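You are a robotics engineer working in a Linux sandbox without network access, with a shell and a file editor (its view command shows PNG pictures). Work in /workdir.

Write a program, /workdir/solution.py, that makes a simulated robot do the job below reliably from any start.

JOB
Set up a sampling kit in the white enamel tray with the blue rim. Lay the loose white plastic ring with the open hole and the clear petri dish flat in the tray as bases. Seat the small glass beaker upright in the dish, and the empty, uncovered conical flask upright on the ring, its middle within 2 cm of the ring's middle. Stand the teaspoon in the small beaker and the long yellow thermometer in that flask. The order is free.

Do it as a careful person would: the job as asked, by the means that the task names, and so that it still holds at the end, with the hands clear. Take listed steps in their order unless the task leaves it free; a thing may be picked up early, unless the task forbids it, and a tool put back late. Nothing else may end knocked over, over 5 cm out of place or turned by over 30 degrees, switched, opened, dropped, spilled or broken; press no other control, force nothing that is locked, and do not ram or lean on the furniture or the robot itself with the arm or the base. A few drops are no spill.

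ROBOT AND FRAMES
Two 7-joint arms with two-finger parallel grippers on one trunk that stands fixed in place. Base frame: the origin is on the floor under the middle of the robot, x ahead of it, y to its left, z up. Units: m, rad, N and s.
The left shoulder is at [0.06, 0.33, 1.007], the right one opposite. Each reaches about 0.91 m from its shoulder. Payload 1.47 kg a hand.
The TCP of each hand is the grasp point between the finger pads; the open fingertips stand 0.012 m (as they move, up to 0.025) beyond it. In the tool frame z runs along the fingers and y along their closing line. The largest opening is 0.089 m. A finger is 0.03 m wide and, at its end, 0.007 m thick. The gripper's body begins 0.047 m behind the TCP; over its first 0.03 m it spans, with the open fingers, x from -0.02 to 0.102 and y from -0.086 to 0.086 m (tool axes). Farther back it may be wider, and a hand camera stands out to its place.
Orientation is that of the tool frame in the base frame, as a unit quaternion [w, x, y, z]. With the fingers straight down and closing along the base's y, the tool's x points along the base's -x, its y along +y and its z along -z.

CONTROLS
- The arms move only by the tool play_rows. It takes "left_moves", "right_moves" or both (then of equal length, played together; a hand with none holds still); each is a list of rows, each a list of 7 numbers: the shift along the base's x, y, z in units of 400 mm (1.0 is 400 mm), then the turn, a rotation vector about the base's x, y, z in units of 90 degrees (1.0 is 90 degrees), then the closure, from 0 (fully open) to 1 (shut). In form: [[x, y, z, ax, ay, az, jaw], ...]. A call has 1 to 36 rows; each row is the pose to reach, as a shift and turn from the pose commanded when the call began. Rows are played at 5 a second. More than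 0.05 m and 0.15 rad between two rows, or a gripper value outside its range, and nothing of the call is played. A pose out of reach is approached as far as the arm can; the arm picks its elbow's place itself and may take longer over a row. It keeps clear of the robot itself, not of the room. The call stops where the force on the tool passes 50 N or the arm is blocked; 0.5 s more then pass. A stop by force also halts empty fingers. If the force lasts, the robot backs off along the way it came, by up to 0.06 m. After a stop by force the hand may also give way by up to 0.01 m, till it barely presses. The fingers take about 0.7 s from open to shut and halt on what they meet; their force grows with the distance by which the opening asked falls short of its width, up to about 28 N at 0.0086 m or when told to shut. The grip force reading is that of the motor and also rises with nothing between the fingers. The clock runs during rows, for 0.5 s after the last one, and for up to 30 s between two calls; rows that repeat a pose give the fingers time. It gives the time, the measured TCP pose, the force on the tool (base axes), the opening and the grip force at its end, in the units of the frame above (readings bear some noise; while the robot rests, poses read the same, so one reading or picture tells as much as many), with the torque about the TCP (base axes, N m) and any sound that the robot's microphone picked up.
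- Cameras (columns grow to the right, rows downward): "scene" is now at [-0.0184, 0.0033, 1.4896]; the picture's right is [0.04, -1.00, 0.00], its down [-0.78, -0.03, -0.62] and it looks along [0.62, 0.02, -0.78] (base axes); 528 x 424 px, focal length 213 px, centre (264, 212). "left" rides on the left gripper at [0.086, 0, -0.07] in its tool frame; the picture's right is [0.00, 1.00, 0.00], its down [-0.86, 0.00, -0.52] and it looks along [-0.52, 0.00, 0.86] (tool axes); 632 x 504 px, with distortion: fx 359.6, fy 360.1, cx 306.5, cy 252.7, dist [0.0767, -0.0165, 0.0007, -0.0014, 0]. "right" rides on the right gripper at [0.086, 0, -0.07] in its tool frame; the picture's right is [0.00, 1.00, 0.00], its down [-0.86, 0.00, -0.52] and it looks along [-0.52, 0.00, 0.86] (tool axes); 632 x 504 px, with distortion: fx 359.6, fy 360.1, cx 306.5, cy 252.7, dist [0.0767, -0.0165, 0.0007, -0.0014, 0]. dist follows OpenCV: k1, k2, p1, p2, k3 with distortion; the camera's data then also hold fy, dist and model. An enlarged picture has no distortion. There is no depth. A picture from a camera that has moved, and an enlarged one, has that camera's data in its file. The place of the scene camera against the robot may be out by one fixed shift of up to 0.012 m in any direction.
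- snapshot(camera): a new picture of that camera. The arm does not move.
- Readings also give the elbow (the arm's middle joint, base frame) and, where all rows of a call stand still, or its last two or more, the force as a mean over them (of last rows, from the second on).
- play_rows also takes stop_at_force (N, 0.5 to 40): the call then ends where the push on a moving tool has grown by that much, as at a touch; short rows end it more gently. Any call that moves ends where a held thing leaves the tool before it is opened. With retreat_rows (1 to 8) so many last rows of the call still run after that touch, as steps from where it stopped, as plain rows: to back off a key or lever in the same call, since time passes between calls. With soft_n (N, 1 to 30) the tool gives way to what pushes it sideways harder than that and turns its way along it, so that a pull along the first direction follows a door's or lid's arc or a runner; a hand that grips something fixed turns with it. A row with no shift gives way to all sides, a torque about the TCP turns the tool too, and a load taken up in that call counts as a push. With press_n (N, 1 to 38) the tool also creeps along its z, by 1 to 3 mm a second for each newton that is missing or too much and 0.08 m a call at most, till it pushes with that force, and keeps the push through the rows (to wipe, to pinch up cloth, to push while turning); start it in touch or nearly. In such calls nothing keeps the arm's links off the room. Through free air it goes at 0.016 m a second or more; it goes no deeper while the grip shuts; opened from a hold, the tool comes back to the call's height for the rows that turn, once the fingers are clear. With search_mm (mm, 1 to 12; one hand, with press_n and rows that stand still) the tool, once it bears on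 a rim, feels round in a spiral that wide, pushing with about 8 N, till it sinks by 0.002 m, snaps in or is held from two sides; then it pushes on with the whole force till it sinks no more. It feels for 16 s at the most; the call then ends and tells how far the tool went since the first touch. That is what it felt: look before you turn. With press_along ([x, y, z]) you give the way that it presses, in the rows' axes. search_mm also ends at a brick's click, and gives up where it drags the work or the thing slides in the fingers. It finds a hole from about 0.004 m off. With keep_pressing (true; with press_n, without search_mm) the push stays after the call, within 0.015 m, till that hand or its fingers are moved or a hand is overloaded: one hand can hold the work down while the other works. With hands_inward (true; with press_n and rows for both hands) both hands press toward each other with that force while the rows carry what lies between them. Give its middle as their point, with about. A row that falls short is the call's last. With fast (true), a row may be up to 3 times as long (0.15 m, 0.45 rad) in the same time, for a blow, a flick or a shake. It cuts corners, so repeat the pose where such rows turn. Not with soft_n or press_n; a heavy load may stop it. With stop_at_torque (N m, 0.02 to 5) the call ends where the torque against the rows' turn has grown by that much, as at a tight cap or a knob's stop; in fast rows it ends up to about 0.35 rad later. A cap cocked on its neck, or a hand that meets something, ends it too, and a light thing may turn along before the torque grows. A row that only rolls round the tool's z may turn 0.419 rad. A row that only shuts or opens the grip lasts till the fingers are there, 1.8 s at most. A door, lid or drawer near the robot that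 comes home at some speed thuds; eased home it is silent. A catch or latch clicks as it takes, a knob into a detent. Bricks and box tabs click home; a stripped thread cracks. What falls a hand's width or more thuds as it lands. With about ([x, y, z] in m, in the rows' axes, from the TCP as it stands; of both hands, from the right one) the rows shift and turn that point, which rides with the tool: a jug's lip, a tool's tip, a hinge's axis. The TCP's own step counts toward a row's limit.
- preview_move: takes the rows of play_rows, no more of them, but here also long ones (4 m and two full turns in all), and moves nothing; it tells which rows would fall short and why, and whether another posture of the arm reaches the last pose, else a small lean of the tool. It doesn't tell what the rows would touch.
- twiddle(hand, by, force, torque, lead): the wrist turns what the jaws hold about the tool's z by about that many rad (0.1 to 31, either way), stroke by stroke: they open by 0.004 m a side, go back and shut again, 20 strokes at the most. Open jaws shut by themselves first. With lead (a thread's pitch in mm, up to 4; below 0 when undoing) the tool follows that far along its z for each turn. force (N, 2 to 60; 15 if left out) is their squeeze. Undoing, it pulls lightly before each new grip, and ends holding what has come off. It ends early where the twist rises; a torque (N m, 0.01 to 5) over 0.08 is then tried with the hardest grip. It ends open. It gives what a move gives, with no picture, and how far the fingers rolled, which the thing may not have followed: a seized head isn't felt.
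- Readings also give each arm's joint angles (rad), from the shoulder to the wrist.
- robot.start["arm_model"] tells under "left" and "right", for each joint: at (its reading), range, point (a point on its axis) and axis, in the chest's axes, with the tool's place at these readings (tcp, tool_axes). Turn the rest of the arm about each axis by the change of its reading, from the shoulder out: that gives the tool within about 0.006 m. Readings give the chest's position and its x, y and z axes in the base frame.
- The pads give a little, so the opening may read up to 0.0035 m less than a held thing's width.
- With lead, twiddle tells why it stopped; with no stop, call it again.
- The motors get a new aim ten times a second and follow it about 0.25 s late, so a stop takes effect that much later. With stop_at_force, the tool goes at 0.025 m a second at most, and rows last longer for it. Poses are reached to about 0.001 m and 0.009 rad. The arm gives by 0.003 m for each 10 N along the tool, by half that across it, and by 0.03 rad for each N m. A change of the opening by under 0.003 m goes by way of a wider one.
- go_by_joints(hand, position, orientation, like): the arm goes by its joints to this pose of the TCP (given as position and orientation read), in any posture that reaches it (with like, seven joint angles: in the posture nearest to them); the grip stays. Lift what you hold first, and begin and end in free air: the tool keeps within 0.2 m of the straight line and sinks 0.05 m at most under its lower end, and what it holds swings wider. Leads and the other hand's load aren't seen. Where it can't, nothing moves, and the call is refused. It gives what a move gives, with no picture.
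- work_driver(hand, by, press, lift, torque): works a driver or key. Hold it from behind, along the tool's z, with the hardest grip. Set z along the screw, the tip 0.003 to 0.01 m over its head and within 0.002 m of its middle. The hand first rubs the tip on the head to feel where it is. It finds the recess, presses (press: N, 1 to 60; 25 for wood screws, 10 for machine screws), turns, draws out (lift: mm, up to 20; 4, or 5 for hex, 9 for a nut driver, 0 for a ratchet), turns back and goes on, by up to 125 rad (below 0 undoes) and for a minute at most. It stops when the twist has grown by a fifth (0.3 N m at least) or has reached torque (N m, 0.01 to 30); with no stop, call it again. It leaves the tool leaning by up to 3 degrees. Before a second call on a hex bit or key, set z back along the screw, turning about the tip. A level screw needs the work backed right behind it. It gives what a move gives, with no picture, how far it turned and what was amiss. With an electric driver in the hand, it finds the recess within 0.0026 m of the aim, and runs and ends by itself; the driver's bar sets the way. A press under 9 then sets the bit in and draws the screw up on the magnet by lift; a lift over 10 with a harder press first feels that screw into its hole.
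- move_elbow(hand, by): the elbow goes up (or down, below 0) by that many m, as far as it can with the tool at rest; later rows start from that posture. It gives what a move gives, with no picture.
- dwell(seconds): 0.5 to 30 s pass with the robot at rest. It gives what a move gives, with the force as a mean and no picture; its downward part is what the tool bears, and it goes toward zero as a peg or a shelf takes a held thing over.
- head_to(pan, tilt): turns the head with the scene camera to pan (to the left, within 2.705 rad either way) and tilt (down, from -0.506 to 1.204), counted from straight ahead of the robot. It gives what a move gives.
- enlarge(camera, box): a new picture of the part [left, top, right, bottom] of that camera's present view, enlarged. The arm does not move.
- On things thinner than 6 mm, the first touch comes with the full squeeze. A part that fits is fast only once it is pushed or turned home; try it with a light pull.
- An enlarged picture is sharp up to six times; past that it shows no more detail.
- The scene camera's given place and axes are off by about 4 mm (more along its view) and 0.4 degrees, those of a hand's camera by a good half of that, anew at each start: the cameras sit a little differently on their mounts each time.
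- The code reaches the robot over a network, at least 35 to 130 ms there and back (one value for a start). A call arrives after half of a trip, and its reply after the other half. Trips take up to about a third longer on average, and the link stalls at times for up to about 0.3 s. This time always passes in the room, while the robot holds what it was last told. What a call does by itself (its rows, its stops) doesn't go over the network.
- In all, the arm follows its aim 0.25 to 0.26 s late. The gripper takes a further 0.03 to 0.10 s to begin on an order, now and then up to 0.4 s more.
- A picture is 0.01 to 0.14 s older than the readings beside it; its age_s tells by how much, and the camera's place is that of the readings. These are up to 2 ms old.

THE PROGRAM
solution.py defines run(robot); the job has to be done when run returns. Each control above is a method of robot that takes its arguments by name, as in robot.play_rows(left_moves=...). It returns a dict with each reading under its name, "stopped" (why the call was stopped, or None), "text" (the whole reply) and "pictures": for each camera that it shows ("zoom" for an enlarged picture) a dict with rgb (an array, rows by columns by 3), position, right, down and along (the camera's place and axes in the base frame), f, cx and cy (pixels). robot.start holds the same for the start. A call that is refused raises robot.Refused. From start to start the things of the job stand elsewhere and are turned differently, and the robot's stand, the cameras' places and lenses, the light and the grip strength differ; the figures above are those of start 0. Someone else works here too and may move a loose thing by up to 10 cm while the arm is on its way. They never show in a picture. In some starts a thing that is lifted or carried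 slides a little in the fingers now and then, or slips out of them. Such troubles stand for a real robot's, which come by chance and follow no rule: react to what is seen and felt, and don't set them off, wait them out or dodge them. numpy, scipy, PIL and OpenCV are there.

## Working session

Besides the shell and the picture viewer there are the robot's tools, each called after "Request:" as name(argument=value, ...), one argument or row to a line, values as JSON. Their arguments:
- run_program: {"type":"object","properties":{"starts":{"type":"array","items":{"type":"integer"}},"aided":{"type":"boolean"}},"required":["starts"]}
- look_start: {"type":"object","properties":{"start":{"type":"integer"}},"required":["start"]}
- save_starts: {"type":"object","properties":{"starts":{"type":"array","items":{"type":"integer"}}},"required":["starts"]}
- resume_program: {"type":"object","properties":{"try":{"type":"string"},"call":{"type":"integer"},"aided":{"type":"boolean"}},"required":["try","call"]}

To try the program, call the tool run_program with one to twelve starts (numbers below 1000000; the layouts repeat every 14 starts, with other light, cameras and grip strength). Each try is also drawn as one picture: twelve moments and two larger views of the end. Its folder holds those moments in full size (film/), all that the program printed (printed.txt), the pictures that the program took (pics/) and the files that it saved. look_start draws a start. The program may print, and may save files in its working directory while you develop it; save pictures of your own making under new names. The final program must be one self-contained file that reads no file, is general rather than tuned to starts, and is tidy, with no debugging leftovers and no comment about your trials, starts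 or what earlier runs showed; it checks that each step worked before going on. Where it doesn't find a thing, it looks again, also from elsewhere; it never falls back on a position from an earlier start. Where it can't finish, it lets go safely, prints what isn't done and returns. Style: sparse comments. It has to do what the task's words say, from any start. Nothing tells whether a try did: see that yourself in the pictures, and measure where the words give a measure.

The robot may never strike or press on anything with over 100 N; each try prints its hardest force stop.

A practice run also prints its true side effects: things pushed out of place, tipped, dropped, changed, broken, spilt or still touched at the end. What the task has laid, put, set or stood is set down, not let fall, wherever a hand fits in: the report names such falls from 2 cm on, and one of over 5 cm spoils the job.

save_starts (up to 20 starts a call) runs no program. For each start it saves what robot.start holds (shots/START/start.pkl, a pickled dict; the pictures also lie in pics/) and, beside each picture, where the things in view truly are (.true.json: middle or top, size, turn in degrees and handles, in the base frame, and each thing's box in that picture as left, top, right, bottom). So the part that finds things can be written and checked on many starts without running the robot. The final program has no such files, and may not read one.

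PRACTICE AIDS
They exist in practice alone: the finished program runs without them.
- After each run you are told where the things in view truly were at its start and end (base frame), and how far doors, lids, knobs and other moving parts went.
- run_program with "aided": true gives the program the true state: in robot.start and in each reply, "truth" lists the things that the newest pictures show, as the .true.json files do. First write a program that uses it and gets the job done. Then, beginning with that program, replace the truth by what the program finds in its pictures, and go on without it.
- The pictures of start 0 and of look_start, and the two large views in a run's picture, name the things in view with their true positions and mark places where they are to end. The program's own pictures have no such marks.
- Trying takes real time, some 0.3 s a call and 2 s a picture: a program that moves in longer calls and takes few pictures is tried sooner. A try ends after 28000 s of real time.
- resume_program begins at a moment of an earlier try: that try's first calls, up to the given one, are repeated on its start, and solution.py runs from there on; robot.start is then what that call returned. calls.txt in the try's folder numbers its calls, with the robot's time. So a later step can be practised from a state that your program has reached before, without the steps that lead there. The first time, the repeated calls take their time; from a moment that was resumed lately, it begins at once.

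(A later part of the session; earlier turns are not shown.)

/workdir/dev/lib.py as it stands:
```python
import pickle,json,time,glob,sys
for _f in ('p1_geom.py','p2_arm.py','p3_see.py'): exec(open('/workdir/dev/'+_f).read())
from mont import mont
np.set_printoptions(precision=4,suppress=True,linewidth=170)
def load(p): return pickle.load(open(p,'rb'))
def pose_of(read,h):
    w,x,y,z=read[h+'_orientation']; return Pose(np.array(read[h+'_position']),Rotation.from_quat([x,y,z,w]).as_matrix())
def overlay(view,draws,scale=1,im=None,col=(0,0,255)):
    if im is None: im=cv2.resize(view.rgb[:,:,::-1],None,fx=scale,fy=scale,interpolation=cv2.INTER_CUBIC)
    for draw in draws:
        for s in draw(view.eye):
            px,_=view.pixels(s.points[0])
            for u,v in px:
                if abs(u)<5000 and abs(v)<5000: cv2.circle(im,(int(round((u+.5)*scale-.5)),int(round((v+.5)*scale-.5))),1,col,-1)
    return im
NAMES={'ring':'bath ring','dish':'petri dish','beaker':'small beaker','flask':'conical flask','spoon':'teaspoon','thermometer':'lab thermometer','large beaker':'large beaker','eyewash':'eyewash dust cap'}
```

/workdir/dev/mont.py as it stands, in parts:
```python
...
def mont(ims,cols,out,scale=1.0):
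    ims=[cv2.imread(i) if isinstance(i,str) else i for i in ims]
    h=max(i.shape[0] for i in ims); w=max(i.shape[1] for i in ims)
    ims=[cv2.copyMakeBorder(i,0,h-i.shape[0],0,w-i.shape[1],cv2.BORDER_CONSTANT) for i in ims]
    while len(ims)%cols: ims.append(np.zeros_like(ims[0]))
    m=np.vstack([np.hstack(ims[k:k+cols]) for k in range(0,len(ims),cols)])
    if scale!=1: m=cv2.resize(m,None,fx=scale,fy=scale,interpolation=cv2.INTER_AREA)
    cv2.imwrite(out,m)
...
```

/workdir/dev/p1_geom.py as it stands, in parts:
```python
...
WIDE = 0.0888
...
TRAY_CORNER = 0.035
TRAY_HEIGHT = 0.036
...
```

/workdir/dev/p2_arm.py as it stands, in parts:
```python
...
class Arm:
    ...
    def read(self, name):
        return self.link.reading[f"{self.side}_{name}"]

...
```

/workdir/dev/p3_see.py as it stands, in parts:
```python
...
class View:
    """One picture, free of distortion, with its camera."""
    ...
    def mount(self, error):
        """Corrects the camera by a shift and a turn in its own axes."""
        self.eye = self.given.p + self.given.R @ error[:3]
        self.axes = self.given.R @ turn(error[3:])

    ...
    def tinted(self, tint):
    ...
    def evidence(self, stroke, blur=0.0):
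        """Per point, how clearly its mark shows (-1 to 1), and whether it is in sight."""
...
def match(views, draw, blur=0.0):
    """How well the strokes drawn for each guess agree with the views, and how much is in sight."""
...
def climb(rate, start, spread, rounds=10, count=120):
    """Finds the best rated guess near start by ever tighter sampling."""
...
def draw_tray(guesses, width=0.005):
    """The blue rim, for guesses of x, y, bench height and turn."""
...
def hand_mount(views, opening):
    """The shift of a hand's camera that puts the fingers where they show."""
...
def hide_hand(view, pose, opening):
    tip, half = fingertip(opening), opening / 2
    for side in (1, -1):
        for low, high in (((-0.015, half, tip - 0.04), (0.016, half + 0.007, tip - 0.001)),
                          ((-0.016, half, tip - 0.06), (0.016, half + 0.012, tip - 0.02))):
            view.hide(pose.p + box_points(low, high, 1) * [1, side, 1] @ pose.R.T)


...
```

View /workdir/start0/pics/000_scene.png

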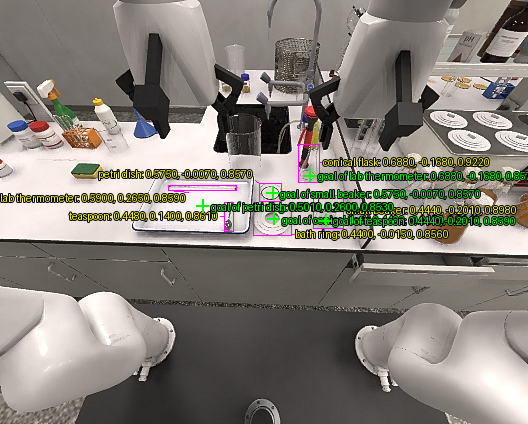

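```bash
cd /workdir/dev; cat > v1.py <<'E'
exec(open('lib.py').read())
run='/workdir/runs/005_start15'
ims=[load(f'{run}/{n}.pkl')['pic']['rgb'][:,:,::-1] for n in ('l1','l2','r1','r2')]
mont(ims,2,'/workdir/pics/a.png',1.2)
d=load(f'{run}/r2.pkl')
for k,v in d['truth'].items(): print(k,v)
print(d['read'].keys())
print(d['read'].get('text'))
E
python v1.py; cat mont.py; cat ../runs/005_start15/calls.txt | head -20; ls ../runs/005_start15
```

```text
bath ring {'name': 'bath ring', 'centre': [0.429, -0.065, 0.856], 'size': [0.138, 0.138, 0.013], 'yaw': 177.0, 'tilt': 0, 'foot_top_z': [0.85, 0.863]}
enamel tray {'name': 'enamel tray', 'centre': [0.551, 0.315, 0.868], 'size': [0.28, 0.388, 0.036], 'yaw': 180.0, 'tilt': 0, 'foot_top_z': [0.85, 0.886]}
petri dish {'name': 'petri dish', 'centre': [0.584, -0.184, 0.857], 'size': [0.088, 0.088, 0.014], 'yaw': 76.0, 'tilt': 0, 'foot_top_z': [0.85, 0.864]}
small beaker {'name': 'small beaker', 'centre': [0.414, -0.233, 0.898], 'size': [0.077, 0.075, 0.096], 'yaw': 179.0, 'tilt': 0, 'foot_top_z': [0.85, 0.946]}
conical flask {'name': 'conical flask', 'centre': [0.705, -0.233, 0.922], 'size': [0.084, 0.084, 0.145], 'yaw': -164.0, 'tilt': 0, 'foot_top_z': [0.85, 0.995]}
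teaspoon {'name': 'teaspoon', 'centre': [0.498, 0.195, 0.861], 'size': [0.14, 0.029, 0.014], 'yaw': 180.0, 'tilt': 0, 'foot_top_z': [0.854, 0.868], 'handles': [[0.518, 0.195, 0.861]]}
lab thermometer {'name': 'lab thermometer', 'centre': [0.64, 0.32, 0.859], 'size': [0.3, 0.011, 0.011], 'yaw': -90.0, 'tilt': 0, 'foot_top_z': [0.854, 0.865]}
paper cover {'name': 'paper cover', 'centre': [0.574, -0.525, 1.009], 'size': [0.05, 0.05, 0.046], 'yaw': -157.0, 'tilt': 0, 'foot_top_z': [0.986, 1.032]}
large wort flask {'name': 'large wort flask', 'centre': [0.454, -0.604, 0.938], 'size': [0.105, 0.105, 0.176], 'yaw': -177.0, 'tilt': 0, 'foot_top_z': [0.85, 1.026]}
large water flask {'name': 'large water flask', 'centre': [0.571, -0.655, 0.938], 'size': [0.105, 0.105, 0.176], 'yaw': -156.0, 'tilt': 0, 'foot_top_z': [0.85, 1.026]}
small water flask {'name': 'small water flask', 'centre': [0.677, -0.525, 0.921], 'size': [0.085, 0.085, 0.142], 'yaw': -177.0, 'tilt': 0, 'foot_top_z': [0.85, 0.992]}
eyewash lever {'name': 'eyewash lever', 'centre': [0.788, -0.124, 1.002], 'handles': [[0.786, -0.12, 0.985]], 'moves': 'turns', 'axis': [-0.86, -0.5, 0.0], 'pivot': [0.794, -0.134, 1.036], 'now': 0.0, 'shut_open': [0.0, 16.0]}
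eyewash dust cap {'name': 'eyewash dust cap', 'centre': [0.807, -0.155, 1.102], 'handles': [[0.836, -0.131, 1.1]], 'moves': 'turns', 'axis': [0.63, -0.78, 0.0], 'pivot': [0.777, -0.179, 1.1], 'now': -0.0, 'shut_open': [0.0, 110.0]}
dict_keys(['stopped', 'text', 'time_s', 'left_position', 'left_orientation', 'left_force', 'left_ft_torque', 'left_opening', 'left_gripper_force', 'left_joint angles', 'left_elbow', 'right_position', 'right_orientation', 'right_force', 'right_ft_torque', 'right_opening', 'right_gripper_force', 'right_joint angles', 'right_elbow', "right joints allow a turn about the tool's z of", 'chest position', 'chest axes', 'head pan, tilt', 'truth'])
time_s: 23.2
left_position: [0.3706, 0.5002, 1.2164]
left_orientation: [-0.007, 0.975, 0.044, 0.217]
left_force: [0.0, 0.6, 0.5]
left_ft_torque: [-0.02, -0.03, 0.01]
left_opening: 0.0886
left_gripper_force: 0.1
left_joint angles: [-0.04, -0.702, -0.339, 2.026, -0.103, 1.36, -0.262]
left_elbow: [-0.0952, 0.3416, 1.2617]
right_position: [0.5321, -0.087, 1.1933]
right_orientation: [-0.064, 0.919, 0.162, 0.353]
right_force: [0.6, -0.2, 0.3]
right_ft_torque: [0.02, -0.01, 0.02]
right_opening: 0.0891
right_gripper_force: 0.2
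right_joint angles: [0.232, -0.323, 0.234, 2.039, -0.019, 0.688, 0.143]
right_elbow: [0.0125, -0.3282, 1.2996]
right joints allow a turn about the tool's z of: [3.665, -3.491]
chest position: [0.0003, -0.0001, 1.007]
chest axes: [[1.0, 0.0, 0.0], [0.0, 1.0, 0.0], [0.0, 0.0, 1.0]]
head pan, tilt: [0.225, 0.702]
import sys,cv2,numpy as np
def mont(ims,cols,out,scale=1.0):
    ims=[cv2.imread(i) if isinstance(i,str) else i for i in ims]
    h=max(i.shape[0] for i in ims); w=max(i.shape[1] for i in ims)
    ims=[cv2.copyMakeBorder(i,0,h-i.shape[0],0,w-i.shape[1],cv2.BORDER_CONSTANT) for i in ims]
    while len(ims)%cols: ims.append(np.zeros_like(ims[0]))
    m=np.vstack([np.hstack(ims[k:k+cols]) for k in range(0,len(ims),cols)])
    if scale!=1: m=cv2.resize(m,None,fx=scale,fy=scale,interpolation=cv2.INTER_AREA)
    cv2.imwrite(out,m)
if __name__=='__main__':
    mont(sys.argv[4:],int(sys.argv[1]),sys.argv[3],float(sys.argv[2]))
1 1.4 s play_rows
2 2.8 s play_rows
3 7.4 s play_rows
4 12.0 s play_rows
5 12.1 s snapshot
6 13.9 s play_rows
7 14.0 s snapshot
8 16.0 s play_rows
9 16.1 s snapshot
10 18.9 s play_rows
11 21.1 s play_rows
12 21.2 s snapshot
13 23.2 s play_rows
14 23.3 s snapshot
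calls.txt
film
film.png
l1.pkl
l2.pkl
pics
printed.txt
r1.pkl
r2.pkl
scene.pkl
solution.py
```

View /workdir/pics/a.png

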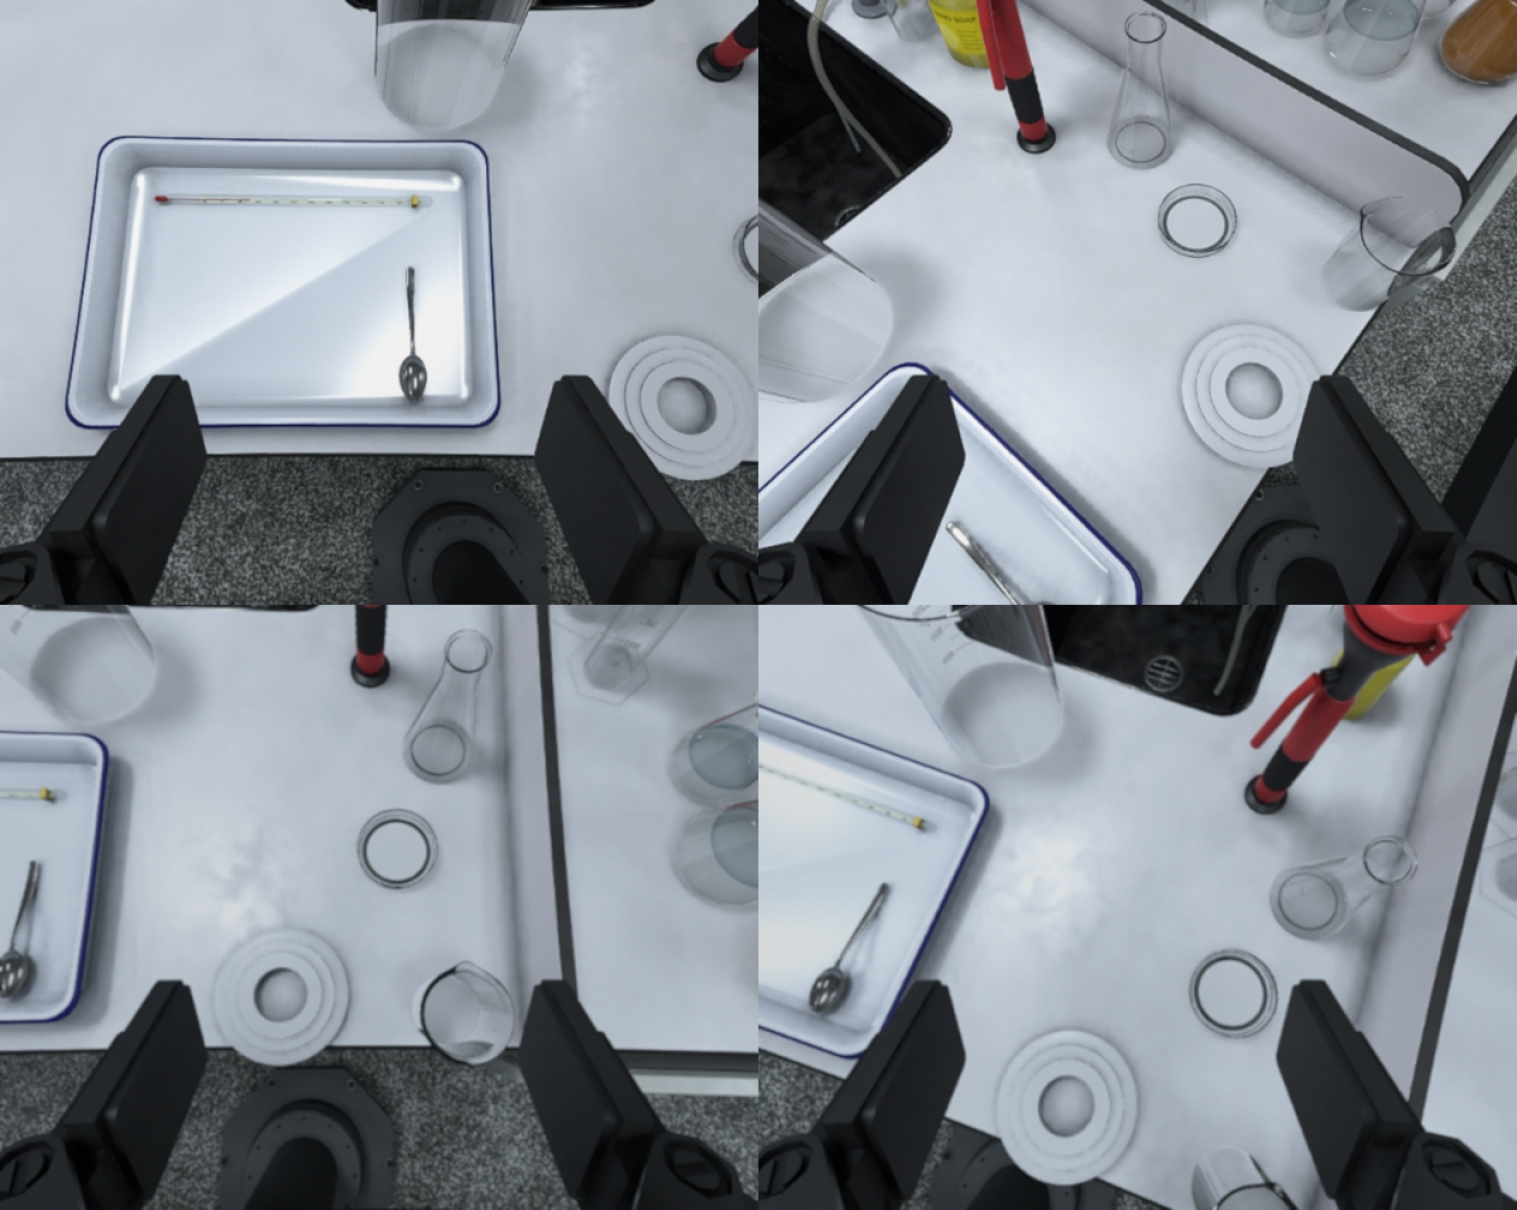

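```bash
cd /workdir/dev; cat > t7.py <<'E'
exec(open('lib.py').read())
data=[]
for run in sorted(glob.glob('/workdir/runs/005_*')):
    vs=[]
    for h in('left','right'):
        v2=[View(load(f'{run}/{h[0]}{n}.pkl')['pic']) for n in '12']
        m=hand_mount(v2,WIDE)
        for v in v2: v.mount(m); hide_hand(v,v.tool,WIDE)
        vs+=v2
    T=load(f'{run}/r2.pkl')['truth']; data.append((vs,np.array(T['enamel tray']['centre'][:2])))
def rate(gs):
    global TRAY_HALF,TRAY_CORNER,TRAY_HEIGHT
    out=[]
    for g in gs:
        TRAY_HALF=g[:2];TRAY_CORNER=g[2];TRAY_HEIGHT=g[3]
        out.append(np.mean([match(vs,draw_tray(np.array([[*c,0.85,0]]),0.004))[0][0] for vs,c in data]))
    return np.array(out)
print(climb(rate,[0.142,0.196,0.03,0.036],[0.003,0.003,0.008,0.003],8,50))
E
time python t7.py
```

```text
Traceback (most recent call last):
  File "/workdir/dev/t7.py", line 10, in <module>
    T=load(f'{run}/r2.pkl')['truth']; data.append((vs,np.array(T['enamel tray']['centre'][:2])))
                                                               ~~~~~~~~~~~~~~~~^^^^^^^^^^
KeyError: 'centre'

real	0m6.461s
user	0m5.368s
sys	0m1.251s
```

```bash
cd /workdir/dev; sed -i "s/T\['enamel tray'\]\['centre'\]\[:2\]/(T['enamel tray'].get('centre') or T['enamel tray']['top'])[:2]/" t7.py; time python t7.py
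```

```text
(array([0.1447, 0.1991, 0.0279, 0.0405]), np.float64(0.30635919174549325))
real	0m30.996s
user	0m27.002s
sys	0m2.727s
```

```bash
cd /workdir/dev; cat > t8.py <<'E'
exec(open('lib.py').read())
run='/workdir/runs/005_start15'
ims=[]
for h in('left','right'):
    v2=[View(load(f'{run}/{h[0]}{n}.pkl')['pic']) for n in '12']
    m=hand_mount(v2,WIDE)
    for v in v2: v.mount(m); hide_hand(v,v.tool,WIDE)
    T=load(f'{run}/r2.pkl')['truth']; c=(T['enamel tray'].get('centre') or T['enamel tray']['top'])[:2]
    TRAY_HALF=np.array([0.1447,0.1991]);TRAY_CORNER=0.0279;TRAY_HEIGHT=0.0405
    d=draw_tray(np.array([[*c,0.85,0]]),0.004)
    v=v2[0]
    print(np.round(v.evidence(d(v.eye)[0],0)[0],2))
    if h=='left':
        ims.append(overlay(v,[d],3)[300:1150,100:1350]); 
        t=v.tinted('blue'); print(t.min(),t.max()); ims.append(cv2.cvtColor(cv2.resize(np.clip(128+t*400,0,255).astype(np.uint8),None,fx=3,fy=3)[300:1150,100:1350],cv2.COLOR_GRAY2BGR))
mont(ims,1,'/workdir/pics/a.png',1)
E
python t8.py
```

```text
[[ 0.42  0.5   0.44  0.35  0.29  0.29  0.26  0.29  0.29  0.31  0.4   0.3   0.4   0.3   0.35  0.57  0.65  0.6   0.34  0.36  0.35  0.38  0.4   0.38  0.41  0.39  0.37
   0.42  0.4   0.42  0.59  0.55  0.28  0.56 -0.06  0.01  0.44  0.62  0.6   0.61  0.59  0.57  0.58  0.59  0.6   0.28  0.37  0.34  0.12  0.19  0.19  0.16  0.22  0.25
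   0.24  0.17  0.28  0.29  0.19  0.26]]
-0.83968323 0.70246667
[[ 0.2  -0.09  0.    0.34  0.23  0.27  0.28  0.28  0.27  0.25  0.24  0.24  0.22  0.21  0.2  -0.02 -0.02 -0.39 -0.   -0.02 -0.19 -0.01 -0.01 -0.01 -0.   -0.   -0.
  -0.01 -0.16 -0.05  0.64  0.65  0.61  0.32  0.36  0.39  0.42  0.43  0.45  0.46  0.47  0.49  0.49  0.44  0.54  0.5   0.52  0.45  0.6   0.58  0.56  0.57  0.58  0.57
   0.59  0.57  0.58  0.58  0.56  0.53]]
```

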